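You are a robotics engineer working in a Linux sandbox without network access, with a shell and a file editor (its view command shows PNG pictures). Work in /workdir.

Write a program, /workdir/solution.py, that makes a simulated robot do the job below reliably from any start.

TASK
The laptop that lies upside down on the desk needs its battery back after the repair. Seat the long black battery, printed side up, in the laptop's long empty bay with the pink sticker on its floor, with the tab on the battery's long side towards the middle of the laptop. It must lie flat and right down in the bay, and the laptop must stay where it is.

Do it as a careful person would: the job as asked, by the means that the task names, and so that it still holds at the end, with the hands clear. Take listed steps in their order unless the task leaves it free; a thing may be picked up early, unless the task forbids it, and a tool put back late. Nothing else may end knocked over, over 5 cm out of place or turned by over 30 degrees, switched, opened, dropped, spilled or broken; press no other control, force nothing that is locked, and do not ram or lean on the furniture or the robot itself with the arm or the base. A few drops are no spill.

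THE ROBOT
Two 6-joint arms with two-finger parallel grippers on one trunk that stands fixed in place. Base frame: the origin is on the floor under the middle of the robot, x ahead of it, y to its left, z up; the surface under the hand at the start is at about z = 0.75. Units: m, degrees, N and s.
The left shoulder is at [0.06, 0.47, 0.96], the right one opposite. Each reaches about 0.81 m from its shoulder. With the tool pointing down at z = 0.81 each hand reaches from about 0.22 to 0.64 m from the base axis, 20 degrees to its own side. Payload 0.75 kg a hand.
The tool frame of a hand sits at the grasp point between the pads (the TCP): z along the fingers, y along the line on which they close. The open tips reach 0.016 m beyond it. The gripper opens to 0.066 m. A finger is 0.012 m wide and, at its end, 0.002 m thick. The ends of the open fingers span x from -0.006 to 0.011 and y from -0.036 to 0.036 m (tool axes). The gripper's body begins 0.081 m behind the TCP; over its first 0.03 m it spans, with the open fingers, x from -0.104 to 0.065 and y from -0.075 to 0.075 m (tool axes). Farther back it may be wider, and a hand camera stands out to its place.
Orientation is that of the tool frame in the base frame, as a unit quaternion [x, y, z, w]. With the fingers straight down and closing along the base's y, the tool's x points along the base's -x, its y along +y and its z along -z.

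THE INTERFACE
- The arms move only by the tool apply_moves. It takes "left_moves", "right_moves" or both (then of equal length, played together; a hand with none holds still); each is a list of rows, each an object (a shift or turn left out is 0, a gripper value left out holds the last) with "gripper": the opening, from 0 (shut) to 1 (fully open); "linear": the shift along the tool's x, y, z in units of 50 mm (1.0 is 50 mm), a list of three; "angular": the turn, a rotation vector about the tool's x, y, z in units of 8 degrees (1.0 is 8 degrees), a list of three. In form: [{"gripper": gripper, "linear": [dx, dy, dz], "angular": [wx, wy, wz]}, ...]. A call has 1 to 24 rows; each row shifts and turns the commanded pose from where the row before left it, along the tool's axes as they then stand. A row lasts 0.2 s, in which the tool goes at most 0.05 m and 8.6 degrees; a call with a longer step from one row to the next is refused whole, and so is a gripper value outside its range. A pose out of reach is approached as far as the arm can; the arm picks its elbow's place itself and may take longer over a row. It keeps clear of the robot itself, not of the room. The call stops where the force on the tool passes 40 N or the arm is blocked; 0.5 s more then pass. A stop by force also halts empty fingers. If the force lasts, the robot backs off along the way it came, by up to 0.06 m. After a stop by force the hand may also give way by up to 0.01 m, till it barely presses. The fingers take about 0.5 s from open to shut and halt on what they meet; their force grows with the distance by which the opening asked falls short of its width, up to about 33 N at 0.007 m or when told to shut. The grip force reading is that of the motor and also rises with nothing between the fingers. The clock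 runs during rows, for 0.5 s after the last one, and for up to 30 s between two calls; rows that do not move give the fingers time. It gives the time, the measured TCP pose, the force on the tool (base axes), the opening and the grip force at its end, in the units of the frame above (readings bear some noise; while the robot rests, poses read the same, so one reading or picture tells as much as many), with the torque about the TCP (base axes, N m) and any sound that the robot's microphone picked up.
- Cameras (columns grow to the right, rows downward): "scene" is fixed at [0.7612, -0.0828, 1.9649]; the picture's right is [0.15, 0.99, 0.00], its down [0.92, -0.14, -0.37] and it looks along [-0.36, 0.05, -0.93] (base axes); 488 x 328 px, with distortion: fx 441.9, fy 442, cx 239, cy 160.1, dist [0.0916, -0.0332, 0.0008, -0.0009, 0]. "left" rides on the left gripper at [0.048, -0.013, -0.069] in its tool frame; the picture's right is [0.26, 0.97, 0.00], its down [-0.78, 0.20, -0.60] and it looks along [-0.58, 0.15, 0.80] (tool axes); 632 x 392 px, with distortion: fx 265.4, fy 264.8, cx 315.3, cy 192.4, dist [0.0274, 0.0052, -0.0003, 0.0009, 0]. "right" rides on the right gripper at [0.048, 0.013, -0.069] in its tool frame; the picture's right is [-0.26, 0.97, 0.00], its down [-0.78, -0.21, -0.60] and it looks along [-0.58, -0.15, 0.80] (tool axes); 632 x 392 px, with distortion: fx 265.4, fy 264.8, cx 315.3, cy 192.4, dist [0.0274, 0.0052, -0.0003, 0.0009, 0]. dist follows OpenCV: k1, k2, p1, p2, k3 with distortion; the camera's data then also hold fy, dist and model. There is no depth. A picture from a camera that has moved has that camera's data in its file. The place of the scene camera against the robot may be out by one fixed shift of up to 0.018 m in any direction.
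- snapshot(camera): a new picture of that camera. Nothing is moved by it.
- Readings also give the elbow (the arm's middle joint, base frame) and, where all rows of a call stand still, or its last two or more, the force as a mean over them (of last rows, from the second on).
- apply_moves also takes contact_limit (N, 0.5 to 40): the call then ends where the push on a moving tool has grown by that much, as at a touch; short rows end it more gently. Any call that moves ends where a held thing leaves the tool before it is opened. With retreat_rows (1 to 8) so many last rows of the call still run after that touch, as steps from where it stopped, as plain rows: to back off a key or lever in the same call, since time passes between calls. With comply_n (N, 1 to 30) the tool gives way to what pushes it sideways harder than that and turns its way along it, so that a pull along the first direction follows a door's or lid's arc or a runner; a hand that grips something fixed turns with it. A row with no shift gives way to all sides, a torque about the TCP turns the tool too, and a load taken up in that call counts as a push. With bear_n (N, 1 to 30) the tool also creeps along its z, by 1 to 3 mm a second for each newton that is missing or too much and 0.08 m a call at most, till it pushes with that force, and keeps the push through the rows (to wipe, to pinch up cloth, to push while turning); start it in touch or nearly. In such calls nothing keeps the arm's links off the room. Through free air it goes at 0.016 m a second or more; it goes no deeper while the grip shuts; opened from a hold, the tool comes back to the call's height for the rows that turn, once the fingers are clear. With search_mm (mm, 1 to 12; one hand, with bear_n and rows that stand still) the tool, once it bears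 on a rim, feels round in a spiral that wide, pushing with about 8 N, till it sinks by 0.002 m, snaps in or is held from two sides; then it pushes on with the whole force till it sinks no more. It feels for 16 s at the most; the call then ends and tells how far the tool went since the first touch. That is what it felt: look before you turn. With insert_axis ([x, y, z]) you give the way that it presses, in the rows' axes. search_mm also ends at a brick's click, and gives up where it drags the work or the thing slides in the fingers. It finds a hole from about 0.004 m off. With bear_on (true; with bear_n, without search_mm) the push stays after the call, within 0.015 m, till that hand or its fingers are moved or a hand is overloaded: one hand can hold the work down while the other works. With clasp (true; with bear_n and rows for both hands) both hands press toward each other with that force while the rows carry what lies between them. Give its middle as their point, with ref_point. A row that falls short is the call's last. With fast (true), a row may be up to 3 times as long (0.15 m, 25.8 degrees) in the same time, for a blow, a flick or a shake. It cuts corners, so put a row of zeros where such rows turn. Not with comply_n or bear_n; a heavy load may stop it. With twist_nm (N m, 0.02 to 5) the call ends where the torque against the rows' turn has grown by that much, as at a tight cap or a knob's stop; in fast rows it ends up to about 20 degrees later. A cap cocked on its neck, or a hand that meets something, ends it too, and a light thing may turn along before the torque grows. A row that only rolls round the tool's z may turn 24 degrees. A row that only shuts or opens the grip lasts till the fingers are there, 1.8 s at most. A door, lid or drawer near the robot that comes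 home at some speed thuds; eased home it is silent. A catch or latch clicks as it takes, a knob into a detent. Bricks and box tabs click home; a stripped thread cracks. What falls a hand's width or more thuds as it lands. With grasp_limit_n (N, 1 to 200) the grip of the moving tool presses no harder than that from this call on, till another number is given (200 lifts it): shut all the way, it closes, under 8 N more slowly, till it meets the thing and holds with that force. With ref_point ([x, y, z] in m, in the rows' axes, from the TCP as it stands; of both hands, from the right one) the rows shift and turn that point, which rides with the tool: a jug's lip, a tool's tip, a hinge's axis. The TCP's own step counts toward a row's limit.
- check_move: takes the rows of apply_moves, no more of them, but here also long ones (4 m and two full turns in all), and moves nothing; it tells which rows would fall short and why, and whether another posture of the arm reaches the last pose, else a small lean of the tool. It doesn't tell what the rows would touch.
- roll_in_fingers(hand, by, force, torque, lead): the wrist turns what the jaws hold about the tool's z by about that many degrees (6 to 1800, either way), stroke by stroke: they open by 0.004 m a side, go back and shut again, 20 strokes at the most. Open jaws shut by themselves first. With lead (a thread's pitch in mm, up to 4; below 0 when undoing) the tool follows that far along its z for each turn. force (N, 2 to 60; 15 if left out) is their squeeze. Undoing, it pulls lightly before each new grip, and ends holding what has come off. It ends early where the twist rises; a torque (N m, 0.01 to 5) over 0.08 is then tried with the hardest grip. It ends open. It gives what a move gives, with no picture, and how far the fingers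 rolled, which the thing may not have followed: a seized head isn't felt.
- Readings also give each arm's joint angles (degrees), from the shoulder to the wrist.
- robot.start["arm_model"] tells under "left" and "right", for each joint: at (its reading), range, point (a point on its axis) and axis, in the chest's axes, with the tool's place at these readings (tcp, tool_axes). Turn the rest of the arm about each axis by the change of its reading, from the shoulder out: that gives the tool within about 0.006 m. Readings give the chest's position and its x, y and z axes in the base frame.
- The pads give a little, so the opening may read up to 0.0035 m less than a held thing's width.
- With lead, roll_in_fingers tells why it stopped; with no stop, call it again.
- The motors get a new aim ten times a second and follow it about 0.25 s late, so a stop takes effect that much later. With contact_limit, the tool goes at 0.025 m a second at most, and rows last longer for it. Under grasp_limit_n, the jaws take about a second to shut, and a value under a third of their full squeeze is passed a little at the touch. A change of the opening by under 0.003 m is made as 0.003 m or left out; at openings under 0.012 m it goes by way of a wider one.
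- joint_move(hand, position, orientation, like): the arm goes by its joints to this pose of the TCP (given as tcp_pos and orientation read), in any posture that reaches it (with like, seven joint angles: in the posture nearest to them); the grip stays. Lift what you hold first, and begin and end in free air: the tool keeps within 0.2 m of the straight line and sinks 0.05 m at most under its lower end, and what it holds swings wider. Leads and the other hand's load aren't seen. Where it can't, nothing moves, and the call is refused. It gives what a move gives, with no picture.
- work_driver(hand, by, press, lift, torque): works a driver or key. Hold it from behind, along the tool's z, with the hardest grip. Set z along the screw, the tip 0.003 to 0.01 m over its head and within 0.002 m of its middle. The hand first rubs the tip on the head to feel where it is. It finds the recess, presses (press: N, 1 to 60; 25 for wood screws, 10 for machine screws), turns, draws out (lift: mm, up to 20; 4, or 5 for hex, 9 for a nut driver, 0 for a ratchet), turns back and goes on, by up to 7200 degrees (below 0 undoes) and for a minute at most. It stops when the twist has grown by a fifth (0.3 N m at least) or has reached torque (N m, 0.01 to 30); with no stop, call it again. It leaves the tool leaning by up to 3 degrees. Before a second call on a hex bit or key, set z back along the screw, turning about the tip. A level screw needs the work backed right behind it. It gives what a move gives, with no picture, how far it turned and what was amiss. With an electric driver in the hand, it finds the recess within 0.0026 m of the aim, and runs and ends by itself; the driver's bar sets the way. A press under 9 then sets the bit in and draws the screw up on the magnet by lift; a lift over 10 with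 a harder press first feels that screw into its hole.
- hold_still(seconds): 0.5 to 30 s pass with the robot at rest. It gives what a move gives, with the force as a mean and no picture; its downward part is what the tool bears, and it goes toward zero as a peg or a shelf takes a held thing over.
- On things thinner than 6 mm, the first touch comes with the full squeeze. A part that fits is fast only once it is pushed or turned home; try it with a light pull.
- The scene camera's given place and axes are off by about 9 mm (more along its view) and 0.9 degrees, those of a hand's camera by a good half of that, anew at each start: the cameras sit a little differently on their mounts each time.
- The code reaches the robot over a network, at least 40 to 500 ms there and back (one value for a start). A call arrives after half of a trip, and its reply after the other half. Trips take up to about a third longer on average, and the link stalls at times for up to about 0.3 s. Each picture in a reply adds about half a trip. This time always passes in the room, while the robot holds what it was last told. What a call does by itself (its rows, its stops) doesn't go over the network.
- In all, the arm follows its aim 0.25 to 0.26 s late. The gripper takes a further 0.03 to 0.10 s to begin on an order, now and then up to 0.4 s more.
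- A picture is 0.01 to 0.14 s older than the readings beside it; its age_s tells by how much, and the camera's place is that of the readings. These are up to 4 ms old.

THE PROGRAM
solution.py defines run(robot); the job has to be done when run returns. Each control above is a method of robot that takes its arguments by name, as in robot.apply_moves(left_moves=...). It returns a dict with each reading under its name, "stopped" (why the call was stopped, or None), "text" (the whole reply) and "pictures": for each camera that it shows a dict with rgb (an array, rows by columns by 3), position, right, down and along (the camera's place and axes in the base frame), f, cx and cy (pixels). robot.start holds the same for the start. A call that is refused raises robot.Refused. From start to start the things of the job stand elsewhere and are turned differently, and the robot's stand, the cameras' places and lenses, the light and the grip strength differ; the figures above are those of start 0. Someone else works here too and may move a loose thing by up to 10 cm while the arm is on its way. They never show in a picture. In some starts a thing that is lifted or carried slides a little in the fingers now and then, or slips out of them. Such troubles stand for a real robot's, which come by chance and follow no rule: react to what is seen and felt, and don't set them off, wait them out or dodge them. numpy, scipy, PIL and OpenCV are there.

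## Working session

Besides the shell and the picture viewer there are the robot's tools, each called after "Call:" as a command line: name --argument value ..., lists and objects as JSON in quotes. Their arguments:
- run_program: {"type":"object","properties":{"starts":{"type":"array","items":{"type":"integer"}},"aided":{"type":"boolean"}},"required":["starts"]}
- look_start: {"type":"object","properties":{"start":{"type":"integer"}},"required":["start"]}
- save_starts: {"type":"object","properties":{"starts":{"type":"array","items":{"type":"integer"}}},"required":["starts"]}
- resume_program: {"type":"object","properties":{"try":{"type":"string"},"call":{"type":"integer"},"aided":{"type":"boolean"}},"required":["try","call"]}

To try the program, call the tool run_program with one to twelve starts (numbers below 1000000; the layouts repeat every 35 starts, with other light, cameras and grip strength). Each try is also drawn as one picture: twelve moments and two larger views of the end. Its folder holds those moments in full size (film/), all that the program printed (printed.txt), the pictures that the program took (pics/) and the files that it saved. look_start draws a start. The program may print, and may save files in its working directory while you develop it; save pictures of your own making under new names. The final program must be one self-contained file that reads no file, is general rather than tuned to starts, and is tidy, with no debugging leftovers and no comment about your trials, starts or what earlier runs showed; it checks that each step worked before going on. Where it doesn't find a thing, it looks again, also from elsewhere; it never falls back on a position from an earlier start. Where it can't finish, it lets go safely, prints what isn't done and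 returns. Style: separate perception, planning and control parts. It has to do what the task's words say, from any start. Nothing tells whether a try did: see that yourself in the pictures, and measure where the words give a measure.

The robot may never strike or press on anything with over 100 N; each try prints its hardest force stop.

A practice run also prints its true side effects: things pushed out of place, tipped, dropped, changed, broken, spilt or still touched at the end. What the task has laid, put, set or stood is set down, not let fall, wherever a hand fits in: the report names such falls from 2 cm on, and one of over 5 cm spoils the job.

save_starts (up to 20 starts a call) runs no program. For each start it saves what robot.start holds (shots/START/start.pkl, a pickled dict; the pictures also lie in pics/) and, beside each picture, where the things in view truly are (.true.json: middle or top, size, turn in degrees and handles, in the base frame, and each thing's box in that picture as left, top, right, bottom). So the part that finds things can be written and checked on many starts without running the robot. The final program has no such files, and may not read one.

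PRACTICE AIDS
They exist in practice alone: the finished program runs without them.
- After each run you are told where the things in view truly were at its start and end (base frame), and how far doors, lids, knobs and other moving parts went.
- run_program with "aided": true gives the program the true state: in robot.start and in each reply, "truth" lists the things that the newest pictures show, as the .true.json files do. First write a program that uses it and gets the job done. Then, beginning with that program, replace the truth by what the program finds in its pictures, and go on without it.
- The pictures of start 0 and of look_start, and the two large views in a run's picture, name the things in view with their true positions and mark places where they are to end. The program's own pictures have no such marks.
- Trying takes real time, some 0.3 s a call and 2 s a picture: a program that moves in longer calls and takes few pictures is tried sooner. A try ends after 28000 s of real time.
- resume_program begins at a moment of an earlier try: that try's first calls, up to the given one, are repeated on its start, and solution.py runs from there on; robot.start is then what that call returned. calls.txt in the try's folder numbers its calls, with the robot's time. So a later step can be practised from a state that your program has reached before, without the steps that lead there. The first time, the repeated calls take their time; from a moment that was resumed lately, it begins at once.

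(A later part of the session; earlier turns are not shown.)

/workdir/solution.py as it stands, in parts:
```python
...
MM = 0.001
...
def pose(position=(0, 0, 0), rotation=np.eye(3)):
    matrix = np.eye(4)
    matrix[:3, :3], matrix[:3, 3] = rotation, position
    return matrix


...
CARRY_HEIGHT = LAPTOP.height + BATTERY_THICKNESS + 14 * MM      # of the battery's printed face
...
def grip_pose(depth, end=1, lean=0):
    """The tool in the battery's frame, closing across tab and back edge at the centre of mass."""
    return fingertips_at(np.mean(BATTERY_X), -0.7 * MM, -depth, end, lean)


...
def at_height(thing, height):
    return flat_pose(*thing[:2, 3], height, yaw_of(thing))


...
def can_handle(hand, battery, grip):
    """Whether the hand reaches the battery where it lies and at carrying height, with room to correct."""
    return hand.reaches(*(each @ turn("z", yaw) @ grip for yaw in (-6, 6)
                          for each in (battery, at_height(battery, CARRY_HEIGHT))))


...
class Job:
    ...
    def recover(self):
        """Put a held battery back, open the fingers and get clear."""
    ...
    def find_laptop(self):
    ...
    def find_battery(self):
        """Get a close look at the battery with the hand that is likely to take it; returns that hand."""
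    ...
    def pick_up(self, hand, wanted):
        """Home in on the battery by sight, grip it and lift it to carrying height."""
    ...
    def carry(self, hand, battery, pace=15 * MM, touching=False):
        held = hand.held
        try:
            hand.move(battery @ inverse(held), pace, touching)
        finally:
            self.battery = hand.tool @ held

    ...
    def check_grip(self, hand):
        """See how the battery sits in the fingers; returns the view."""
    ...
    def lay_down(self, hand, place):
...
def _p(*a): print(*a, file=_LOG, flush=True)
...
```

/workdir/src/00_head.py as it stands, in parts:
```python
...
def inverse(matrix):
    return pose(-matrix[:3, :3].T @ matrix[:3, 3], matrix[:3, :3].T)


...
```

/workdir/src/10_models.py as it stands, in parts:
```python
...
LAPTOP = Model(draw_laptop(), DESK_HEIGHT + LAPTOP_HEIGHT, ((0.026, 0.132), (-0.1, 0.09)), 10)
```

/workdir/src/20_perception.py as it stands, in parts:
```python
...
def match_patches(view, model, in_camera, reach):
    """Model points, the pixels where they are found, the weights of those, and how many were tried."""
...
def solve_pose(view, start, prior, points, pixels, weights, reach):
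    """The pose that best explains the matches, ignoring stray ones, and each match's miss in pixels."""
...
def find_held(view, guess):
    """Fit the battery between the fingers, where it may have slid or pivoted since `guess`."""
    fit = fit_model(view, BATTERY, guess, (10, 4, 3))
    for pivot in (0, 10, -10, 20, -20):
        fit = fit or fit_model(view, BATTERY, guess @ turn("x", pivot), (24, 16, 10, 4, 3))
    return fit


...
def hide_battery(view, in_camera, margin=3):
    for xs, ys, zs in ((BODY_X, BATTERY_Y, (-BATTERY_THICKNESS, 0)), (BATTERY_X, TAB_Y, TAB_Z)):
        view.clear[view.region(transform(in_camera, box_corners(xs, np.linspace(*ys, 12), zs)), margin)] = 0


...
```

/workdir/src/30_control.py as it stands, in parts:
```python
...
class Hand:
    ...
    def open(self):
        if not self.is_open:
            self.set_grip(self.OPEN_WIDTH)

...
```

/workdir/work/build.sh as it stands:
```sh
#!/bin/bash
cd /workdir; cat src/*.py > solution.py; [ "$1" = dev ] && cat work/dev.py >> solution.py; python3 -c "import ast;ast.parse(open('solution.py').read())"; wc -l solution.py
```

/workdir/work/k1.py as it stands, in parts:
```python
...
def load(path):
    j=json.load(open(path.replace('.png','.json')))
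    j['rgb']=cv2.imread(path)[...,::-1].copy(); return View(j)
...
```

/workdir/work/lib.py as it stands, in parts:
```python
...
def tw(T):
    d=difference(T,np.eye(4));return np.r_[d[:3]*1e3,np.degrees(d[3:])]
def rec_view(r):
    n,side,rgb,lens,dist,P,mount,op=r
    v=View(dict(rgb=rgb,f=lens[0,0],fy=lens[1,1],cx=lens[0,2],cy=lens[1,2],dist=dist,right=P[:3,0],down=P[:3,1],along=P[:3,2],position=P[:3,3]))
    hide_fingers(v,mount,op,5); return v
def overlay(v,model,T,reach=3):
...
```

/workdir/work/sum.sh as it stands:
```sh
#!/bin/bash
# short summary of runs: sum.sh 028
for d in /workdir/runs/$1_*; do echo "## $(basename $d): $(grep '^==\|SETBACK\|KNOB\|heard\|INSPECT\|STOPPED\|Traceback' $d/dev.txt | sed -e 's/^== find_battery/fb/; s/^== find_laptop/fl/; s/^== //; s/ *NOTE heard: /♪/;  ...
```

```bash
cd /workdir; grep -v "fit \|NOTE" runs/028_start38/dev.txt | sed -e "s/ lag \[.*\] t / t /; s/('battery', //; s/('laptop'[^)]*)//; s/  */ /g" | cut -c1-190 | sed -n '24,215p'
```

```text
 #17 l to [330. 432.5 990. ] miss [ 1.8 -1.8 4.2 -0.6 -1.7 -0.3] F [13.4, -2.5, 1.6] t 33.3
 #18 r to [ 448.2 -114.6 882.7] miss [-1.4 -3.4 -2.7 -0.2 -0.1 0.2] F [-15.9, -14.6, -2.6] t 36.3
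 truth [[0.45, -0.111, 0.759], 10.0, 0), ]
 #19 bat True [ 451.4 -119.6 768. ] 98.7 0.0 misread [-0.5 0. -1.1] mount [ 3.3 -0.6 0.3]
== relay
== choose_spot
 #20 r to [293.6 3.3 882.7] miss [ 1.7 -0.3 -0.5 -0.7 -0.4 0.1] F [-3.5, -7.6, 2.2] t 41.5
 truth [[0.45, -0.111, 0.759], 10.0, 0), ]
 BARE True [287.8 7.2 768. ]
== pick_up
 #22 r to [ 454.8 -113.6 880.2] miss [-1.7 1. 0.1 -0. 0.2 -0.2] F [-18.9, -17.5, -2.4] t 46.0
 truth [[0.45, -0.111, 0.759], 10.0, 0), ]
 #23 bat True [ 451.7 -120.3 768. ] 98.8 0.0 misread [-0.6 -0.4 -1.2] mount [ 3.6 -0.6 0.3]
 #24 r to [ 455.1 -114.2 815.2] miss [ 1.4 2.6 5.1 0.1 -0.3 -0.3] F [3.3, 3.7, 5.0] t 48.6
 truth [[0.45, -0.111, 0.759], 10.0, 0), ]
 #25 bat True [ 452. -120.6 768. ] 98.7 0.0 misread [-1.2 -0.4 -1.3] mount [ 3.6 -0.9 0.9]
 #26 r to [ 455.4 -114.5 790.2] miss [0.6 1.8 1.7 0.3 0. 0.3] F [3.3, 4.9, 5.8] t 51.0
 truth [[0.45, -0.111, 0.759], 10.0, 0), ]
 #27 bat True [ 452.1 -120.6 768. ] 98.6 0.0 misread [-1.4 -0.4 -1.2] mount [ 3.6 -0.9 0.9]
 #28 r to [ 455.5 -114.5 770.2] miss [ 0.1 -0. 0.7 0.3 0.1 0.3] F [3.6, 3.7, 6.1] t 53.2
 truth [[0.45, -0.111, 0.759], 10.0, 0), ]
 #29 bat True [ 452.1 -120.7 768. ] 98.6 0.0 misread [-1.4 -0.3 -1.2] mount [ 3.6 -0.9 0.9]
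 #30 grip 0 0.0558 29.6
 #31 r to [ 455.3 -114.7 815.1] miss [ -3.2 -3.6 -11.7 -0.6 0.8 -0. ] F [-3.2, -0.8, -12.2] t 57.6
 #32 r to [ 455.3 -114.7 815.1] miss [-1.6 -2. -3.9 -0.3 0.5 -0. ] F [3.4, 4.0, -11.5] t 58.8
 truth [[0.449, -0.113, 0.801], 10.0, 0), ]
 #33 held [-0.3 -0.1 -3.1 0.3 -0.2 0.2] 0.0558
== lay_down
 STOPPED stopped in row 7 (right hand): the held thing left the tool; the commanded pose is now the measured one
!! SETBACK the battery slipped out of the fingers
== recover
 #35 grip 66 0.066 0.0
 #36 r to [430.2 -93.9 860. ] miss [-1.7 -0.9 -1.5 -0.1 0.2 0.1] F [-1.8, -1.5, -8.8] t 65.4
== find_battery
 #37 r to [431. -94.7 932.9] miss [-0.9 0.2 0.2 0.2 -0.1 -0.1] F [-1.9, -1.4, -8.7] t 66.8
 truth [[0.436, -0.097, 0.759], -2.0, 0), ]
 #38 bat True [ 436. -107. 768.] 87.6 0.0 misread [-0.9 -0.2 -0.9] mount [ 3.6 -0.9 0.9]
== relay
== pick_up
 #39 r to [ 440.6 -101.7 880.2] miss [ 2.5 2.7 9. 0.4 -0.5 -0.3] F [3.6, 3.7, 5.9] t 69.2
 truth [[0.436, -0.097, 0.759], -2.0, 0), ]
 #40 bat True [ 436.4 -106.4 768. ] 87.4 0.0 misread [-0.3 0. -0.9] mount [ 3.6 -0.6 0.3]
 #41 r to [ 440.9 -101.1 815.2] miss [ 1.2 0.4 3.3 0.4 -0.2 -0.2] F [4.4, 4.0, 5.0] t 71.8
 truth [[0.436, -0.097, 0.759], -2.0, 0), ]
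 #42 bat True [ 437.3 -106.9 768. ] 87.3 0.0 misread [-0.4 -0.1 -1. ] mount [ 3.6 -0.6 0.3]
 #43 r to [ 441.9 -101.6 790.2] miss [-0.4 -0.5 -0.8 -0.3 0.1 0.1] F [-4.0, -3.1, 5.9] t 74.1
 truth [[0.436, -0.097, 0.759], -2.0, 0), ]
 #44 bat True [ 437.4 -107.1 768. ] 87.2 0.0 misread [-0.6 -0. -1.1] mount [ 3.6 -0.6 0.3]
 #45 r to [ 442. -101.8 770.2] miss [ 0.2 0.8 0.9 -0. -0. 0.2] F [1.8, 2.4, 5.7] t 76.1
 truth [[0.436, -0.097, 0.759], -2.0, 0), ]
 #46 bat True [ 437.6 -107.1 768. ] 87.2 0.0 misread [-0.6 -0.2 -1.1] mount [ 3.6 -0.6 0.3]
 #47 grip 0 0.0558 29.9
 #48 r to [ 442.5 -101.5 815.3] miss [-3.4 -2.9 -7.9 -0.3 0.5 -0. ] F [-2.4, -1.5, -12.2] t 80.5
 #49 r to [ 442.5 -101.5 815.3] miss [-2.1 -1.5 -3.2 -0.1 0.2 -0. ] F [-0.1, 1.1, -12.2] t 81.5
 truth [[0.435, -0.099, 0.801], -2.0, 0), ]
 #50 held [ 0.2 -0.2 -2.8 -0.2 0.1 0.2] 0.0558
== lay_down
 #52 r to [293.8 3.1 814.9] miss [ 3.8 -0.2 3.2 0.3 -0.8 0.3] F [-10.6, -21.7, -1.7] t 90.3
 truth [[0.295, 0.013, 0.808], -85.0, 2), ]
 #53 held [ 0.2 -0.2 -2.8 -0.2 0.1 0.2] 0.0558
 #54 r to [293.8 3.1 777.9] miss [ 3.3 2.2 5. 0.4 -0.6 0.2] F [2.7, 4.2, 3.2] t 93.1
 #55 r to [293.8 3.1 766.9] miss [ 1.6 1.5 3.6 0.2 -0.1 0.2] F [-1.3, -2.6, 3.9] t 94.9
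 #56 grip 66 0.0657 0.1
 #57 r to [295.5 4.3 860. ] miss [-1.2 0. -1.3 -0.3 0.3 0.2] F [-1.7, -2.8, -8.0] t 99.2
== find_battery
 #58 r to [ 330. -432.3 990. ] miss [-1.8 3.4 3.2 1.5 -1. -0.3] F [2.5, 1.0, -8.0] t 103.9
 #59 l to [293.6 3.3 882.7] miss [ 0.8 5.1 -4.8 1.1 0. 0.8] F [-8.4, 17.0, -1.5] t 107.3
 truth [[0.292, 0.014, 0.759], -85.0, 0), ]
 #60 bat True [285.2 13. 768. ] 8.3 0.0 misread [-3.3 1.8 -2.2] mount [-0. 5.4 2.4]
== pick_up
 #61 l to [291.3 9.5 817.7] miss [ 0.1 -2.8 2. 0.2 -0.6 -0.9] F [1.4, -2.6, 5.6] t 109.8
 truth [[0.292, 0.014, 0.759], -85.0, 0), ]
 #62 bat True [285.3 12.7 768. ] 8.6 0.0 misread [-3.2 1.7 -2.2] mount [-0. 5.4 2.4]
 #63 l to [291.3 9.3 792.7] miss [ 0.2 -1.9 0.9 -0.1 -0.2 -0.1] F [1.6, -3.2, 5.5] t 112.2
 truth [[0.292, 0.014, 0.759], -85.0, 0), ]
 #64 bat True [285.5 12.6 768. ] 8.6 0.0 misread [-3.1 1.7 -2.1] mount [-0. 5.4 2.4]
 #65 l to [291.6 9.1 772.7] miss [ 0.2 0.3 0.5 -0.1 -0.1 0.1] F [1.6, -3.8, 5.1] t 114.4
 truth [[0.292, 0.014, 0.759], -85.0, 0), ]
 #66 bat True [285.4 12.3 768. ] 8.7 0.0 misread [-3.3 1.7 -1.9] mount [-0. 5.4 2.4]
 #67 grip 0 0.0558 30.2
 STOPPED stopped in row 5 (left hand): the held thing left the tool; the commanded pose is now the measured one
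!! SETBACK the battery slipped out of the fingers
== recover
 #69 grip 66 0.066 0.1
 #70 l to [289.9 14.1 860. ] miss [-0.7 1.3 -0.1 0.1 0.1 0. ] F [0.8, 0.9, -7.7] t 122.5
== find_battery
 #71 l to [289.9 13.8 919.5] miss [-0.2 1.1 0.7 -0. -0. 0.3] F [0.6, 0.2, -7.7] t 123.7
 truth [[0.289, 0.019, 0.759], -84.0, 0), ]
 #72 bat True [281.1 18.4 768. ] 9.3 0.0 misread [-3.4 1.9 -1.7] mount [-0. 5.4 2.4]
== pick_up
 #73 l to [287.2 15.1 882.7] miss [ 1.8 -2.6 6.8 -0.8 -0.3 -0. ] F [2.1, -1.7, 5.8] t 125.9
 truth [[0.289, 0.019, 0.759], -84.0, 0), ]
 #74 bat True [281.6 18.1 768. ] 9.4 0.0 misread [-3.7 1.8 -1.9] mount [-0.3 5.4 2.7]
 #75 l to [287.8 14.8 817.7] miss [ 0.3 -1.9 2.1 -0.2 -0.4 0.1] F [1.8, -2.9, 5.9] t 128.6
 truth [[0.289, 0.019, 0.759], -84.0, 0), ]
 #76 bat True [282.3 17.1 768. ] 9.7 0.0 misread [-3.1 1.7 -2.2] mount [-0. 5.4 2.4]
 #77 l to [288.4 13.8 792.7] miss [-1.8 -1.6 0.6 -0.1 0. -0.2] F [0.3, -1.9, 6.6] t 131.0
 truth [[0.289, 0.019, 0.759], -84.0, 0), ]
 #78 bat True [282.3 17.1 768. ] 9.8 0.0 misread [-3. 1.7 -2.1] mount [-0. 5.4 2.4]
 #79 l to [288.4 13.8 772.7] miss [-0.6 -0.5 0.7 -0.1 0.2 -0.3] F [0.2, -4.2, 4.4] t 133.2
 truth [[0.289, 0.019, 0.759], -84.0, 0), ]
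 #80 bat True [281.9 17.1 768. ] 9.9 0.0 misread [-3.3 1.7 -2. ] mount [-0. 5.4 2.4]
 #81 grip 0 0.0558 30.0
 #82 l to [287.7 13.7 817.5] miss [-1.6 4.4 -4.9 0.6 0.3 -0.1] F [-0.7, 0.9, -11.3] t 137.6
 truth [[0.286, 0.023, 0.8], -84.0, 0), ]
 #83 held [ 0.3 -0.4 -0.7 -0.4 -0. -0.3] 0.0558
== hook_in
 #84 l to [391.9 169.7 817. ] miss [ 1.2 -3. 2.7 -0.7 0. 0.1] F [13.1, -13.1, -8.6] t 141.9
 truth [[0.393, 0.172, 0.808], -90.0, 1), ]
 #85 held [ 0.3 -0.4 -0.7 -0.4 -0. -0.3] 0.0558
 BAY True [386.9 176.9 781. ] 3.8 ENTRY [-3.1 -6.3 14.4 0.7 -9.5 0.1] [ 2.9 6.1 16.9 19.5]
 #86 l to [393.6 172.7 811.6] miss [-2.8 0.8 -1.9 0.3 0.3 0.1] F [-14.1, 10.0, -0.2] t 146.9
 truth [[0.388, 0.179, 0.796], -90.0, 10), ]
 #87 held [ 0.3 -0.4 -0.7 -0.4 -0. -0.3] 0.0558
 BAY False [386.9 176.9 781. ] 3.8 ENTRY [-3.2 0.7 3.5 0.2 0.3 0.1] [2.6 0.8 3.5 4.3]
!! SETBACK the laptop went out of sight
== recover
 #88 l to [390.5 173.2 817. ] miss [ 2.9 -0.7 3.3 -0.8 0.2 -0. ] F [15.3, -12.0, -8.8] t 151.3
== lay_down
 #89 l to [288.5 13.6 817. ] miss [ 0.6 3. -2.2 0.4 -0.5 0.1] F [-9.5, 17.8, -1.5] t 154.7
 truth [[0.289, 0.021, 0.8], -84.0, 1), ]
 #90 held [ 0.3 -0.4 -0.7 -0.4 0.2 -0.3] 0.0558
 #91 l to [288.5 13.6 780. ] miss [ 1.9 -1.8 3.8 -0. -0.6 0.3] F [2.3, -3.8, 2.1] t 157.2
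 #92 l to [288.5 13.6 769. ] miss [ 0.6 -3.1 4.8 -0.4 -0.3 -0.2] F [3.2, -5.9, 9.2] t 158.9
 #93 grip 66 0.0657 0.1
 #94 l to [288.8 10.3 860. ] miss [-0.1 0.8 -3. 0.1 0.1 -0.1] F [0.0, 1.7, -9.4] t 162.3
== find_battery
 #95 l to [288.1 13.8 882.7] miss [-0.3 0.2 -1.3 -0.2 0.1 0. ] F [0.3, 1.1, -8.1] t 163.3
 truth [[0.289, 0.015, 0.759], -84.0, 0), ]
 #96 bat True [282.8 14.8 768. ] 9.1 0.0 misread [-3.4 2.1 -1.9] mount [-0.3 5.4 2.4]
== pick_up
 #97 l to [288.9 11.5 817.7] miss [ 1. -1.6 2.3 0. -0.1 0.1] F [-0.4, 2.4, 4.0] t 166.0
 truth [[0.289, 0.015, 0.759], -84.0, 0), ]
 #98 bat True [282.7 13.5 768. ] 9.3 0.0 misread [-2.8 1.7 -2.2] mount [-0. 5.4 2.1]
 #99 l to [288.9 10.1 792.7] miss [ 0.3 -0.3 -0.1 0.3 -0.1 0. ] F [0.5, 0.6, 4.3] t 168.3
 truth [[0.289, 0.015, 0.759], -84.0, 0), ]
 #100 bat True [282.9 13.3 768. ] 9.4 0.0 misread [-3.1 1.7 -2. ] mount [-0. 5.4 2.1]
 #101 l to [289. 9.9 772.7] miss [ 0.2 -1.1 1.2 -0.1 -0.2 -0.1] F [1.6, -5.0, 4.6] t 170.3
 truth [[0.289, 0.015, 0.759], -84.0, 0), ]
 #102 bat True [282.6 13.2 768. ] 9.5 0.0 misread [-3. 1.7 -2. ] mount [-0. 5.4 2.1]
 #103 grip 0 0.0558 29.8
 STOPPED stopped in row 5 (left hand): the held thing left the tool; the commanded pose is now the measured one
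!! SETBACK the battery slipped out of the fingers
== recover
 #105 grip 66 0.066 0.0
 #106 l to [289.2 9.6 860. ] miss [-1.6 1.5 -0.1 -0.2 0.2 -0.2] F [-0.9, 0.8, -8.3] t 178.6
== find_battery
 #107 l to [288.4 11. 929.1] miss [-1.8 2.2 -0.1 -0.1 0.1 -0.1] F [-0.8, -0.5, -7.3] t 179.8
 truth [[0.29, 0.02, 0.759], -79.0, 0), ]
 #108 bat True [283.7 18.5 768. ] 13.9 0.0 misread [-3.8 1.7 -2.1] mount [-0.3 5.4 2.7]
== pick_up
 #109 l to [290. 15.7 882.7] miss [ 0.7 -4.1 10.3 -0.8 -0.8 -0.2] F [1.3, -2.5, 4.9] t 182.4
 truth [[0.29, 0.02, 0.759], -79.0, 0), ]
 #110 bat True [283.2 18.8 768. ] 14.0 0.0 misread [-3.7 2. -1.9] mount [-0.3 5.4 2.7]
 #111 l to [289.5 15.9 817.7] miss [ 1. -2.8 3.5 -0.5 -0.1 0.1] F [1.1, -3.8, 5.5] t 185.0
 truth [[0.29, 0.02, 0.759], -79.0, 0), ]
 #112 bat True [284. 17.8 768. ] 14.3 0.0 misread [-3.6 1.8 -2.2] mount [-0.3 5.4 2.7]
 #113 l to [290.4 15. 792.7] miss [ 0.5 -1.5 1.9 -0.2 -0.1 -0.1] F [1.3, -4.3, 5.7] t 187.3
 truth [[0.29, 0.02, 0.759], -79.0, 0), ]
 #114 bat True [284. 17.8 768. ] 14.4 0.0 misread [-3.1 1.6 -2. ] mount [-0.3 5.4 2.7]
 #115 l to [290.4 15. 772.7] miss [ 0. 1. -1. 0.3 0.3 0. ] F [-1.4, 1.8, 5.0] t 189.5
 truth [[0.29, 0.02, 0.759], -79.0, 0), ]
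 #116 bat True [284. 17.5 768. ] 14.5 0.0 misread [-3.4 1.7 -1.9] mount [-0.3 5.4 2.7]
 #117 grip 0 0.0558 30.3
 #118 l to [290.5 15.9 816.2] miss [-1.8 3.5 -7.2 0.9 0.7 0.2] F [-1.1, -0.2, -11.7] t 193.8
 #119 l to [290.5 15.9 816.2] miss [ 0.4 0.9 -0.4 -0.1 -0. 0.2] F [7.7, -12.5, -8.8] t 194.8
 truth [[0.291, 0.02, 0.804], -79.0, 0), ]
 #120 held [-0.7 -0.1 -1.8 -0.3 -0.6 0. ] 0.0558
== hook_in
 STOPPED stopped in row 8 (left hand): the held thing left the tool; the commanded pose is now the measured one
!! SETBACK the battery slipped out of the fingers
== recover
 #122 grip 66 0.0657 0.0
 #123 l to [347.3 97.2 860. ] miss [-1. 1.9 1. -0.2 -0.1 -0.2] F [-0.9, 0.5, -9.1] t 201.5
== find_battery
 #124 l to [348.2 96.2 934.7] miss [ 0.3 1.2 -0.4 -0.1 0.3 -0.1] F [0.2, 0.8, -7.6] t 202.9
 truth [[0.32, 0.066, 0.769], -86.0, 33), ]
 #125 bat True [307.6 60.9 768. ] 7.1 0.0 misread [-13.8 1.4 -0.8] mount [-0. 5.4 2.4]
== pick_up
 #126 l to [313.6 57.4 882.7] miss [ 1.3 -1.1 5.7 -0.1 -0.1 0.2] F [1.2, -0.7, 5.4] t 205.3
 truth [[0.32, 0.066, 0.769], -86.0, 33), ]
 #127 bat True [306.4 61.4 768. ] 7.9 0.0 misread [-11.9 0.6 -1.1] mount [-0. 5.4 2.4]
 #128 l to [312.4 57.9 817.7] miss [ 2. -2.3 2.8 -0.4 -0.6 -0.1] F [2.5, -3.0, 5.0] t 208.0
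 truth [[0.32, 0.066, 0.769], -86.0, 33), ]
 #129 bat False misread [-11.9 0.6 -1.1] mount [-0. 5.4 2.4]
!! SETBACK the battery went out of sight
== recover
 #130 l to [315. 55.1 860. ] miss [-1.7 2.1 -4.3 0.4 0.2 0. ] F [0.8, 0.1, -7.9] t 211.5
== find_battery
 #131 l to [312.4 57.9 882.7] miss [-1.4 1.1 -1.9 0. -0. 0. ] F [-0.2, 1.0, -8.1] t 212.5
 truth [[0.32, 0.066, 0.769], -86.0, 33), ]
 #132 bat False misread [-11.9 0.6 -1.1] mount [-0. 5.4 2.7]
```

View /workdir/runs/028_start38/film.png

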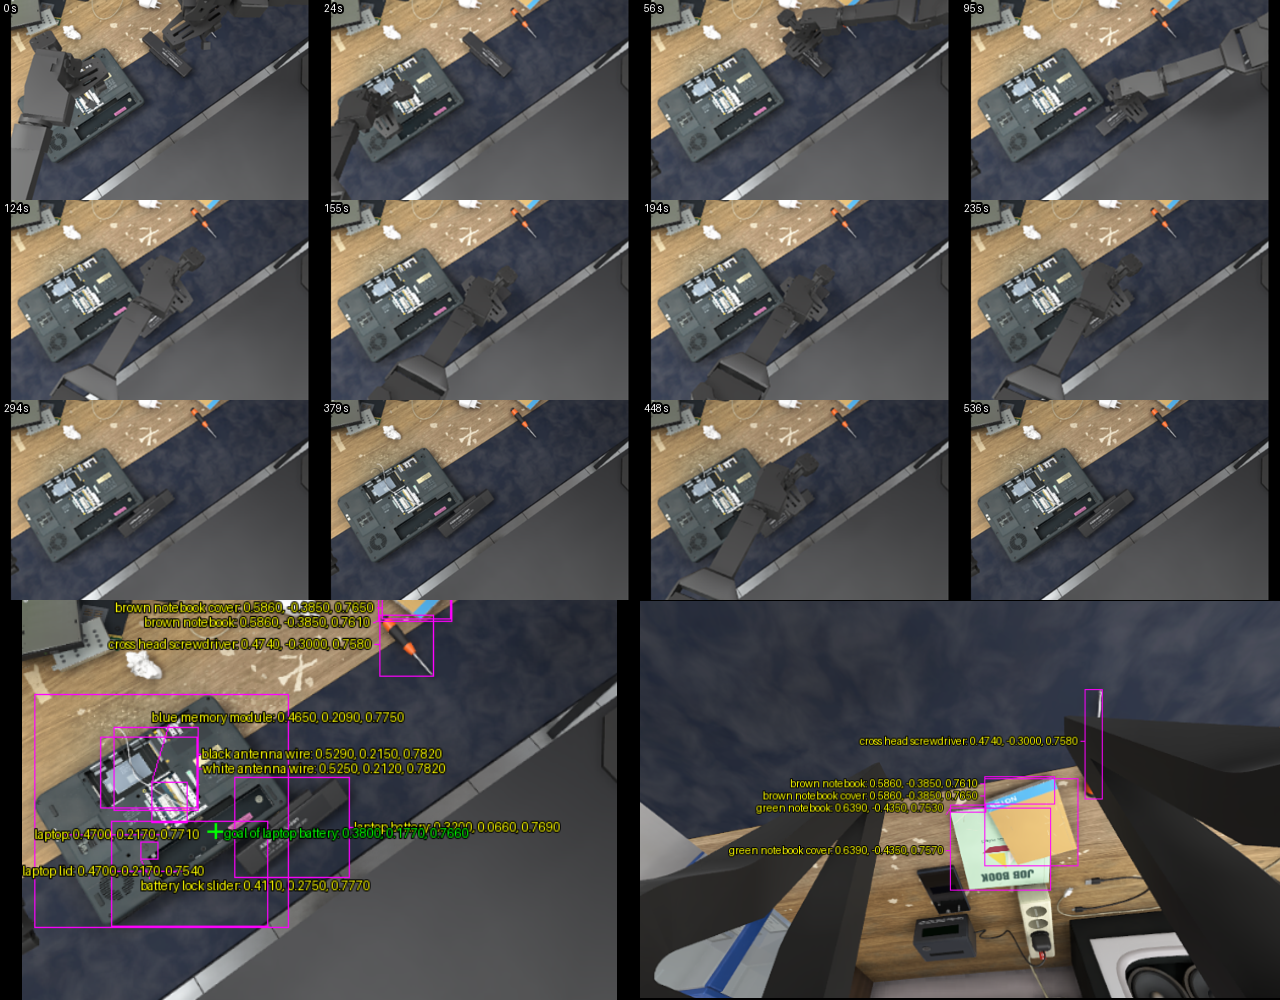

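```bash
cd /workdir
cat > work/exp12.py <<'E'
def experiment(r):
    job=Job(r); job.find_laptop()
    for k in range(9):
        try:
            hand=job.find_battery()
            if k==0: home=job.battery
            _p('ROUND',k)
            job.pick_up(hand,grip_pose(17*MM, end=1 if can_handle(hand,job.battery,grip_pose(17*MM)) else -1))
            job.carry(hand,at_height(pose((-0.03,-0.08,0))@home,CARRY_HEIGHT)); job.check_grip(hand)
            job.lay_down(hand,home)
        except Setback: job.recover()
E
work/build.sh dev && cat work/exp12.py >> solution.py
```

```text
1560 solution.py
```

Call:
run_program --starts '[38,35]' --aided true

```text
start 38: the program ran to its end; ended at 247 s after 168 calls; force stops 0; side effects: none; picture: runs/029_start38/film.png
truly, at the start (base frame, m): laptop battery middle [0.45, -0.111, 0.759], turned 10.0 degrees; battery bay top [0.38, 0.178, 0.766], turned -90.0 degrees; memory clip on the battery side middle [0.43, 0.22, 0.777], slid to 0.0 (shut 0.0, open 0.004); battery lock slider middle [0.411, 0.275, 0.777], slid to 0.0 (shut 0.0, open 0.006); blue memory module middle [0.465, 0.21, 0.775], turned -90.0 degrees; laptop middle [0.47, 0.218, 0.771], turned -90.0 degrees; memory clip on the disk side middle [0.5, 0.22, 0.777], slid to 0.0 (shut 0.0, open 0.004); case screw middle [0.356, 0.061, 0.777], turned -90.0 degrees; white antenna wire middle [0.524, 0.212, 0.782]; laptop lid middle [0.47, 0.217, 0.754], turned to -0.0 degrees (shut 0.0, open 130.0); black antenna wire middle [0.528, 0.215, 0.782]; cross head screwdriver middle [0.474, -0.3, 0.758], turned -90.0 degrees; usb charger middle [0.654, -0.188, 0.764], turned 124.0 degrees; crumpled tissue middle [0.717, 0.115,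 0.76]
truly, at the end (base frame, m): laptop battery middle [0.449, -0.119, 0.759], turned 8.0 degrees; battery bay top [0.38, 0.178, 0.766], turned -90.0 degrees; cross head screwdriver middle [0.474, -0.3, 0.758], turned -90.0 degrees; usb charger middle [0.654, -0.188, 0.764], turned 124.0 degrees; white usb plug middle [0.692, -0.163, 0.764], turned 124.0 degrees; battery lock slider middle [0.411, 0.275, 0.777], slid to 0.0 (shut 0.0, open 0.006); brown notebook cover middle [0.586, -0.385, 0.765], turned to -0.0 degrees (shut 0.0, open 180.0); brown notebook middle [0.586, -0.385, 0.761], turned -78.0 degrees; memory clip on the battery side middle [0.43, 0.22, 0.777], slid to 0.0 (shut 0.0, open 0.004); laptop middle [0.47, 0.218, 0.771], turned -90.0 degrees; blue memory module middle [0.465, 0.21, 0.775], turned -90.0 degrees; white antenna wire middle [0.524, 0.212, 0.782]; black antenna wire middle [0.528, 0.215, 0.782]; memory clip on the disk side middle [0.5, 0.22, 0.777], slid to 0.0 (shut 0.0, open 0.004); laptop lid middle [0.47, 0.217, 0.754], turned to -0.0 degrees (shut 0.0, open 130.0); crumpled tissue middle [0.717, 0.115, 0.76]
truly, parts that move: memory clip on the battery side slides from 0 (shut) to 4 (open) mm: 0 at the start, 0 to 0 on the way, 0 at the end; battery lock slider slides from 0 (shut) to 6 (open) mm: 0 at the start, 0 to 0 on the way, 0 at the end; memory clip on the disk side slides from 0 (shut) to 4 (open) mm: 0 at the start, 0 to 0 on the way, 0 at the end; laptop lid turns from 0 (shut) to 130 (open) degrees: -0 at the start, -0 to -0 on the way, -0 at the end; brown notebook cover turns from 0 (shut) to 180 (open) degrees: -0 at the start, -0 to -0 on the way, -0 at the end; green notebook cover turns from 0 (shut)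 to 180 (open) degrees: -0 at the start, -0 to -0 on the way, -0 at the end

start 35: the program ran to its end; ended at 223 s after 181 calls; force stops 0; side effects: none; picture: runs/029_start35/film.png
truly, at the start (base frame, m): laptop battery middle [0.452, -0.169, 0.759], turned -61.0 degrees; battery bay top [0.43, 0.127, 0.766], turned -90.0 degrees; memory clip on the battery side middle [0.48, 0.17, 0.777], slid to 0.0 (shut 0.0, open 0.004); battery lock slider middle [0.461, 0.225, 0.777], slid to 0.0 (shut 0.0, open 0.006); blue memory module middle [0.515, 0.159, 0.775], turned -90.0 degrees; laptop middle [0.52, 0.167, 0.771], turned -90.0 degrees; laptop lid middle [0.52, 0.167, 0.754], turned to -0.0 degrees (shut 0.0, open 130.0); white antenna wire middle [0.574, 0.162, 0.782]; black antenna wire middle [0.578, 0.165, 0.782]; cross head screwdriver middle [0.523, -0.35, 0.758], turned -90.0 degrees
truly, at the end (base frame, m): laptop battery middle [0.453, -0.171, 0.759], turned -61.0 degrees; battery bay top [0.43, 0.127, 0.766], turned -90.0 degrees; cross head screwdriver middle [0.523, -0.35, 0.758], turned -90.0 degrees; usb charger middle [0.704, -0.238, 0.764], turned 124.0 degrees; white usb plug middle [0.742, -0.213, 0.764], turned 124.0 degrees; battery lock slider middle [0.461, 0.225, 0.777], slid to 0.0 (shut 0.0, open 0.006); brown notebook cover middle [0.636, -0.436, 0.765], turned to -0.0 degrees (shut 0.0, open 180.0); brown notebook middle [0.636, -0.435, 0.761], turned -78.0 degrees; blue memory module middle [0.515, 0.159, 0.775], turned -90.0 degrees; memory clip on the battery side middle [0.48, 0.17, 0.777], slid to 0.0 (shut 0.0, open 0.004); laptop lid middle [0.52, 0.167, 0.754], turned to -0.0 degrees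 (shut 0.0, open 130.0); white antenna wire middle [0.574, 0.162, 0.782]; memory clip on the disk side middle [0.55, 0.17, 0.777], slid to 0.0 (shut 0.0, open 0.004); black antenna wire middle [0.578, 0.165, 0.782]; laptop middle [0.52, 0.167, 0.771], turned -90.0 degrees; green notebook cover middle [0.689, -0.486, 0.757], turned to -0.0 degrees (shut 0.0, open 180.0)
truly, parts that move: memory clip on the battery side slides from 0 (shut) to 4 (open) mm: 0 at the start, 0 to 0 on the way, 0 at the end; battery lock slider slides from 0 (shut) to 6 (open) mm: 0 at the start, 0 to 0 on the way, 0 at the end; laptop lid turns from 0 (shut) to 130 (open) degrees: -0 at the start, -0 to -0 on the way, -0 at the end; brown notebook cover turns from 0 (shut) to 180 (open) degrees: -0 at the start, -0 to -0 on the way, -0 at the end; green notebook cover turns from 0 (shut) to 180 (open) degrees: -0 at the start, -0 to -0 on the way, -0 at the end; memory clip on the disk side slides from 0 (shut) to 4 (open) mm: 0 at the start, 0 to 0 on the way, 0 at the end
```

```bash
cd /workdir; for s in 38 35; do echo == $s; grep "ROUND\|held\|SETB\|grip 0" runs/029_start$s/dev.txt | cut -c1-120; done
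```

```text
== 38
ROUND 0
!! SETBACK the battery has been moved
ROUND 1
 #30 grip 0 0.0558 29.6
 #33 held [   5.5   -0.2   -3.7    0.2   -0.  -180. ] 0.0558
   STOPPED stopped in row 11 (right hand): the held thing left the tool; the commanded pose is now the measured one
   NOTE stopped in row 11 (right hand): the held thing left the tool; the commanded pose is now the measured one
!! SETBACK the battery slipped out of the fingers
ROUND 2
 #55 grip 0 0.0558 30.1
 #57 held [-0.3 -0.3 -5.6 -0.2 -0.1 -0.1] 0.0558
 #59 held [-0.3 -0.3 -5.6 -0.1 -0.1 -0.1] 0.0558
 #61 held [-0.3 -0.3 -5.6 -0.1 -0.1 -0.1] 0.0558
ROUND 3
 #74 grip 0 0.0554 30.0
 #76 held [-0.6 -0.2 -7.2 -0.1 -0.3  0.2] 0.0554
 #78 held [-0.6 -0.2 -7.2 -0.1 -0.3  0.2] 0.0554
 #80 held [-0.6 -0.2 -7.2 -0.1 -0.3  0.2] 0.0554
ROUND 4
 #93 grip 0 0.0554 30.1
 #95 held [ 0.1 -0.1 -7.   0.3 -0.2 -0.1] 0.0554
   STOPPED stopped in row 5 (right hand): the held thing left the tool; the commanded pose is now the measured one
   NOTE stopped in row 5 (right hand): the held thing left the tool; the commanded pose is now the measured one
!! SETBACK the battery slipped out of the fingers
ROUND 5
 #110 grip 0 0.0554 29.8
 #113 held [-0.1 -0.2 -6.8 -0.1 -0.1  0.2] 0.0554
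 #115 held [-0.1 -0.2 -6.8 -0.1 -0.1  0.2] 0.0554
 #117 held [-0.1 -0.2 -6.8 -0.1 -0.1  0.2] 0.0554
ROUND 6
 #130 grip 0 0.0554 29.8
   STOPPED stopped in row 5 (right hand): the held thing left the tool; the commanded pose is now the measured one
   NOTE stopped in row 5 (right hand): the held thing left the tool; the commanded pose is now the measured one
!! SETBACK the battery slipped out of the fingers
ROUND 7
 #144 grip 0 0.0558 30.0
 #146 held [-0.  -0.3 -6.4 -0.1 -0.1  0.3] 0.0558
 #148 held [-0.  -0.3 -6.4 -0.1 -0.1  0.3] 0.0558
 #150 held [-0.  -0.2 -4.1 -0.2 -0.1  0.2] 0.0558
ROUND 8
 #163 grip 0 0.0558 30.0
!! SETBACK the battery isn't seen in the fingers
   STOPPED stopped in row 1 (right hand): the held thing left the tool; the commanded pose is now the measured one
   NOTE stopped in row 1 (right hand): the held thing left the tool; the commanded pose is now the measured one
!! SETBACK the battery slipped out of the fingers
== 35
ROUND 0
!! SETBACK the battery has been moved
ROUND 1
 #28 grip 0 0.0555 32.9
 #31 held [ 1.8  0.2 -6.5 -0.4  0.1 -0. ] 0.0555
 #33 held [ 1.8  0.2 -6.5 -0.4  0.1 -0. ] 0.0555
 #35 held [ 1.8  0.2 -6.5 -0.4  0.1 -0. ] 0.0555
ROUND 2
 #48 grip 0 0.0559 33.5
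 #50 held [ 1.3  0.3 -6.4 -0.1  0.1  1. ] 0.0555
 #52 held [ 1.3  0.3 -6.4 -0.1  0.   1. ] 0.0555
 #54 held [ 1.3  0.2 -6.4 -0.1  0.1  1. ] 0.0555
ROUND 3
 #73 grip 0 0.0555 33.1
   STOPPED stopped in row 5 (right hand): the held thing left the tool; the commanded pose is now the measured one
   NOTE stopped in row 5 (right hand): the held thing left the tool; the commanded pose is now the measured one
!! SETBACK the battery slipped out of the fingers
ROUND 4
 #88 grip 0 0.0555 32.9
   STOPPED stopped in row 5 (right hand): the held thing left the tool; the commanded pose is now the measured one
   NOTE stopped in row 5 (right hand): the held thing left the tool; the commanded pose is now the measured one
!! SETBACK the battery slipped out of the fingers
ROUND 5
 #108 grip 0 0.0555 33.2
 #110 held [ 1.7  0.3 -6.9 -0.   0.1  0.1] 0.0555
 #112 held [ 1.7  0.3 -6.8  0.   0.1  0.1] 0.0555
 #114 held [ 1.7  0.3 -6.8  0.   0.1  0.1] 0.0555
ROUND 6
 #127 grip 0 0.0559 33.3
   STOPPED stopped in row 5 (right hand): the held thing left the tool; the commanded pose is now the measured one
   NOTE stopped in row 5 (right hand): the held thing left the tool; the commanded pose is now the measured one
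!! SETBACK the battery slipped out of the fingers
ROUND 7
 #150 grip 0 0.0559 33.1
 #152 held [ 0.8  0.4 -6.5  0.5  0.1  0. ] 0.0559
 #154 held [ 0.8  0.4 -6.5  0.5  0.1  0. ] 0.0559
 #156 held [ 0.8  0.4 -6.5  0.5  0.1  0. ] 0.0559
ROUND 8
 #170 grip 0 0.0555 33.2
 #173 held [ 1.6  0.3 -6.4  0.   0.   0. ] 0.0555
 #175 held [ 1.6  0.3 -6.4  0.  -0.   0. ] 0.0555
 #177 held [ 1.6  0.3 -6.4  0.   0.   0. ] 0.0555
```

```bash
cd /workdir
grep -v "NOTE" runs/028_start36/dev.txt | sed -e "s/ lag \[.*\] t / t /; s/('battery', //; s/('laptop'[^)]*)//; s/  */ /g" | cut -c1-170 > /tmp/a.txt; grep -n -B12 -A8 "out of sight" /tmp/a.txt; grep "ENTRY" /tmp/a.txt | cut -c1-140 | head -50; grep -B8 "laptop went" runs/028_start38/dev.txt | cut -c1-150
```

```text
35- #21 r to [270. -8.9 882.7] miss [-0.3 -0.8 -1.8 -0.3 -0.6 -0.6] F [-9.3, -20.4, -2.0] t 44.5
36- truth [[0.462, -0.143, 0.759], -124.0, 0), ]
37- BARE True [264.7 -4.4 768. ]
38-== pick_up
39- #23 r to [ 466.1 -136. 880.2] miss [-1.6 1. 0.4 -0.1 0. 0. ] F [-10.7, -8.0, 0.4] t 50.9
40- truth [[0.462, -0.143, 0.759], -124.0, 0), ]
41- fit B (37, 1.0, array([-1. , -3. , -0.4, -0.3, 0.5, -0. ]))
42- #24 bat True [ 458.5 -137.5 768. ] -33.7 0.0 misread [2. 1.5 1.7] mount [6. 0.9 7.2]
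43- #25 r to [ 464.7 -138.1 815.2] miss [ 2. 2.1 4.2 0.5 -0.2 0.4] F [2.1, 2.9, 4.8] t 53.6
44- truth [[0.536, -0.169, 0.759], -126.0, 0), ]
45- fit B None
46- #26 bat False misread [2. 1.5 1.7] mount [6. 0.9 7.2]
47:!! SETBACK the battery went out of sight
48-== recover
49- #27 r to [ 467.2 -137.5 860. ] miss [-2.6 -1.1 -8.2 -0.5 0.6 -0. ] F [-2.4, -2.3, -8.3] t 56.3
50-== find_battery
51- #28 r to [ 460.7 -144.1 882.7] miss [ 1.4 1.7 0.9 0.2 -0.2 0.2] F [8.1, 7.0, -5.8] t 62.0
52- truth [[0.536, -0.169, 0.759], -126.0, 0), ]
53- fit B None
54- #29 bat False misread [2. 1.5 1.7] mount [6. 0.9 7.2]
55- #30 r to [ 330. -432.5 990. ] miss [ 0.9 0.3 6.2 0.6 -1.3 -0.1] F [12.7, 2.3, 2.4] t 68.2
 BAY True [381.6 131.8 781. ] -1.9 ENTRY [ -5.1 -5. 14.5 -0.1 -10.2 -0.4] [ 1.7 5.2 18.6 19.2]
 BAY True [381.3 130.6 781. ] -2.0 ENTRY [-3.2 4. 1.6 0.8 0.8 0.1] [3.2 4.3 0.4 3.4]
 BAY True [381.1 130.9 781. ] -2.0 ENTRY [-1. 2.2 2.5 0.4 0.4 0.1] [0.7 2.3 1.8 3.2]
 BAY True [381.4 131.1 781. ] -2.1 ENTRY [ 1.6 -0.3 4.3 -0.1 -0.6 0.1] [2.8 0.3 4. 4.3]
 BAY True [381.4 130.7 781. ] -2.0 ENTRY [ 1.3 0.6 2.4 -0.1 -0.3 -0.1] [1.9 0.6 2. 2.5]
 BAY True [381.4 130.8 781. ] -2.0 ENTRY [ 0.2 1. 3.2 0.1 0.1 -0.1] [0.9 1. 2.9 3.3]
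 BAY True [381.4 130.8 781. ] -2.0 ENTRY [ 3.1 -0.6 -3.8 -0.1 -0.2 0.3] [ 3. 0.6 -4.3 -4.1]
 BAY True [381.4 130.8 781. ] -2.0 ENTRY [ 3.1 -0.6 -3.7 -0.1 -0.2 0.3] [ 3. 0.6 -4.3 -4. ]
 BAY True [381.3 130.8 781. ] -2.0 ENTRY [ 3. -0.7 -3.7 -0.1 -0.2 0.3] [ 2.9 0.6 -4.1 -4. ]
 BAY True [381.4 130.8 781. ] -2.0 ENTRY [ 2.8 -0.6 -3.6 -0.1 -0.2 0.3] [ 2.7 0.6 -4.1 -3.9]
 BAY True [381.3 130.7 781. ] -2.0 ENTRY [ 2.7 -0.5 -3.7 -0.1 -0.2 0.2] [ 2.5 0.4 -4.1 -3.9]
 BAY True [381.2 130.8 781. ] -2.0 ENTRY [ 2.3 -0.3 -3.7 -0.1 -0.1 0.2] [ 2.1 0.2 -4.1 -4. ]
 BAY True [381.2 130.9 781. ] -2.0 ENTRY [ 2.3 -0.3 -3.7 -0.1 -0.1 0.2] [ 2. 0.2 -4.1 -4. ]
 BAY True [381.3 130.8 781. ] -2.0 ENTRY [ 2.4 -0.3 -3.8 -0. -0.1 0.2] [ 2.1 0.2 -4.2 -4.1]
 BAY True [381.3 130.9 781. ] -2.0 ENTRY [ 2.4 -0.4 -3.7 -0.1 -0.1 0.2] [ 2.2 0.3 -4.1 -4. ]
 BAY True [381.3 130.9 781. ] -2.0 ENTRY [ 2.4 -0.5 -3.5 -0.1 -0.1 0.2] [ 2.2 0.4 -3.9 -3.8]
 BAY True [381.2 131. 781. ] -2.0 ENTRY [ 2.6 -0.9 -3.3 -0. -0.2 0.3] [ 2.5 0.8 -3.7 -3.6]
 BAY True [381.4 130.7 781. ] -2.0 ENTRY [ 2.7 -1. -3.2 -0. -0.3 0.3] [ 2.7 0.9 -3.6 -3.5]
 BAY True [381.5 130.8 781. ] -2.0 ENTRY [ 2.8 -1. -3.6 -0. -0.2 0.2] [ 2.6 0.9 -4. -3.9]
 BAY True [381.2 130.9 781. ] -2.0 ENTRY [ 2.7 -0.8 -3.8 -0. -0.2 0.2] [ 2.4 0.7 -4.2 -4.2]
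 BAY True [381.2 130.9 781. ] -2.0 ENTRY [ 2.7 -0.7 -3.8 -0. -0.2 0.2] [ 2.4 0.7 -4.2 -4.2]
 BAY True [381.2 130.8 781. ] -2.0 ENTRY [ 2.7 -0.7 -3.8 -0.1 -0.2 0.1] [ 2.3 0.6 -4.2 -4.1]
 BAY True [381.1 130.8 781. ] -2.0 ENTRY [ 2.5 -0.5 -3.8 -0.1 -0.2 0.1] [ 2.2 0.5 -4.2 -4. ]
 BAY True [381.3 130.8 781. ] -2.0 ENTRY [ 2.7 -0.6 -3.9 -0.1 -0.3 0.1] [ 2.3 0.6 -4.3 -4.1]
 BAY True [381.2 130.9 781. ] -2.0 ENTRY [ 2.7 -0.6 -3.8 -0.1 -0.2 0.1] [ 2.3 0.6 -4.3 -4. ]
 BAY True [381.3 130.8 781. ] -2.0 ENTRY [ 2.7 -0.6 -3.8 -0. -0.2 0.1] [ 2.3 0.6 -4.2 -4.1]
 BAY True [381.2 130.9 781. ] -2.0 ENTRY [ 2.7 -0.6 -3.8 -0.1 -0.2 0.1] [ 2.3 0.6 -4.3 -4.1]
 BAY True [381.2 130.9 781. ] -2.0 ENTRY [ 2.8 -0.7 -3.8 -0.1 -0.2 0.1] [ 2.4 0.6 -4.2 -4. ]
 BAY True [381.4 130.8 781. ] -2.0 ENTRY [ 2.3 -0.5 -3.8 -0.1 -0.1 -0. ] [ 1.7 0.5 -4.2 -3.9]
 BAY True [381.4 131. 781. ] -2.0 ENTRY [ 2.5 -0.7 -3.8 -0.1 -0.1 0. ] [ 2. 0.7 -4.3 -4.1]
 BAY True [381.6 131.8 781. ] -1.9 ENTRY [ -3.3 -5.8 16.5 -0.3 -10.6 -0.4] [ 3.9 6.1 20.1 21.2]
 BAY True [381.2 130.6 781. ] -2.0 ENTRY [-2.7 3.6 6.4 0.6 0.5 -0.1] [2.1 3.7 5.5 7.6]
 BAY True [381.1 130.8 781. ] -2.0 ENTRY [-0.2 1.7 3.1 0.3 0.3 -0. ] [0.3 1.8 2.6 3.5]
 BAY True [381.4 131. 781. ] -2.1 ENTRY [ 0.6 0.2 3.3 -0. 0.1 0.2] [1.6 0.3 3.1 3.1]
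 BAY True [381.4 130.9 781. ] -2.1 ENTRY [ 3. -0.1 -4.6 0. -0.1 0.2] [ 2.5 0. -5.1 -4.9]
   BAY True [386.9 176.9 781. ] 3.8 ENTRY [-3.1 -6.3 14.4  0.7 -9.5  0.1] [ 2.9  6.1 16.9 19.5]
 #86 l to [393.6 172.7 811.6] miss [-2.8  0.8 -1.9  0.3  0.3  0.1] F [-14.1, 10.0, -0.2] lag [-0.9  1.5] [ 0.2  0.3  0.5 -0.  -0.1] t 146.9
   truth [('battery', [0.388, 0.179, 0.796], -90.0, 10), ('laptop', [0.47, 0.217, 0.771], -90.0, 0)]
     fit B (120, 0.94, array([ 0., -0.,  0., -0., -0.,  0.]))
 #87 held [ 0.3 -0.4 -0.7 -0.4 -0.  -0.3] 0.0558
     fit L None
     fit L None
   BAY False [386.9 176.9 781. ] 3.8 ENTRY [-3.2  0.7  3.5  0.2  0.3  0.1] [2.6 0.8 3.5 4.3]
!! SETBACK the laptop went out of sight
```

```bash
cd /workdir/work; cat > d1.py <<'E'
from lib import *
import sys
def getrec(run,n):
    R=pickle.load(open(f'/workdir/runs/{run}/rec.pkl','rb')); return [r for r in R if r[0]==n][0]
def getstate(run,n):
    st,S=pickle.load(open(f'/workdir/runs/{run}/state.pkl','rb')); k=max(k for k in S if k<=n); return S[k]
if __name__=='__main__':
    run='028_start38'; ims=[]
    for n in (85,87):
        r=getrec(run,n); v=rec_view(r); hs,js=getstate(run,n)
        fb=find_held(v,r[6]@hs[0]['held']); hide_battery(v,fb.in_camera)
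        T=inverse(v.pose)@js['bay']
        for reach in (10,4,3):
            pts,pix,w,tried=match_patches(v,LAPTOP,T,reach)
            T2,miss=solve_pose(v,T,inverse(v.pose)@js['bay'],pts,pix,w,reach); print(n,reach,len(pts),tried,(miss<0.5).sum(),(miss<1).sum(),tw(inverse(T)@T2)); T=T2
        ims.append(overlay(v,LAPTOP,T))
    cv2.imwrite('tmp.png',np.vstack(ims)[...,::-1])
E
python3 d1.py
```

```text
Traceback (most recent call last):
  File "/workdir/work/d1.py", line 10, in <module>
    r=getrec(run,n); v=rec_view(r); hs,js=getstate(run,n)
                                          ~~~~~~~~^^^^^^^
  File "/workdir/work/d1.py", line 6, in getstate
    st,S=pickle.load(open(f'/workdir/runs/{run}/state.pkl','rb')); k=max(k for k in S if k<=n); return S[k]
                                                                     ~~~^^^^^^^^^^^^^^^^^^^^^^
  File "/workdir/work/d1.py", line 6, in <genexpr>
    st,S=pickle.load(open(f'/workdir/runs/{run}/state.pkl','rb')); k=max(k for k in S if k<=n); return S[k]
                                                                                         ^^^^
TypeError: '<=' not supported between instances of 'str' and 'int'
```

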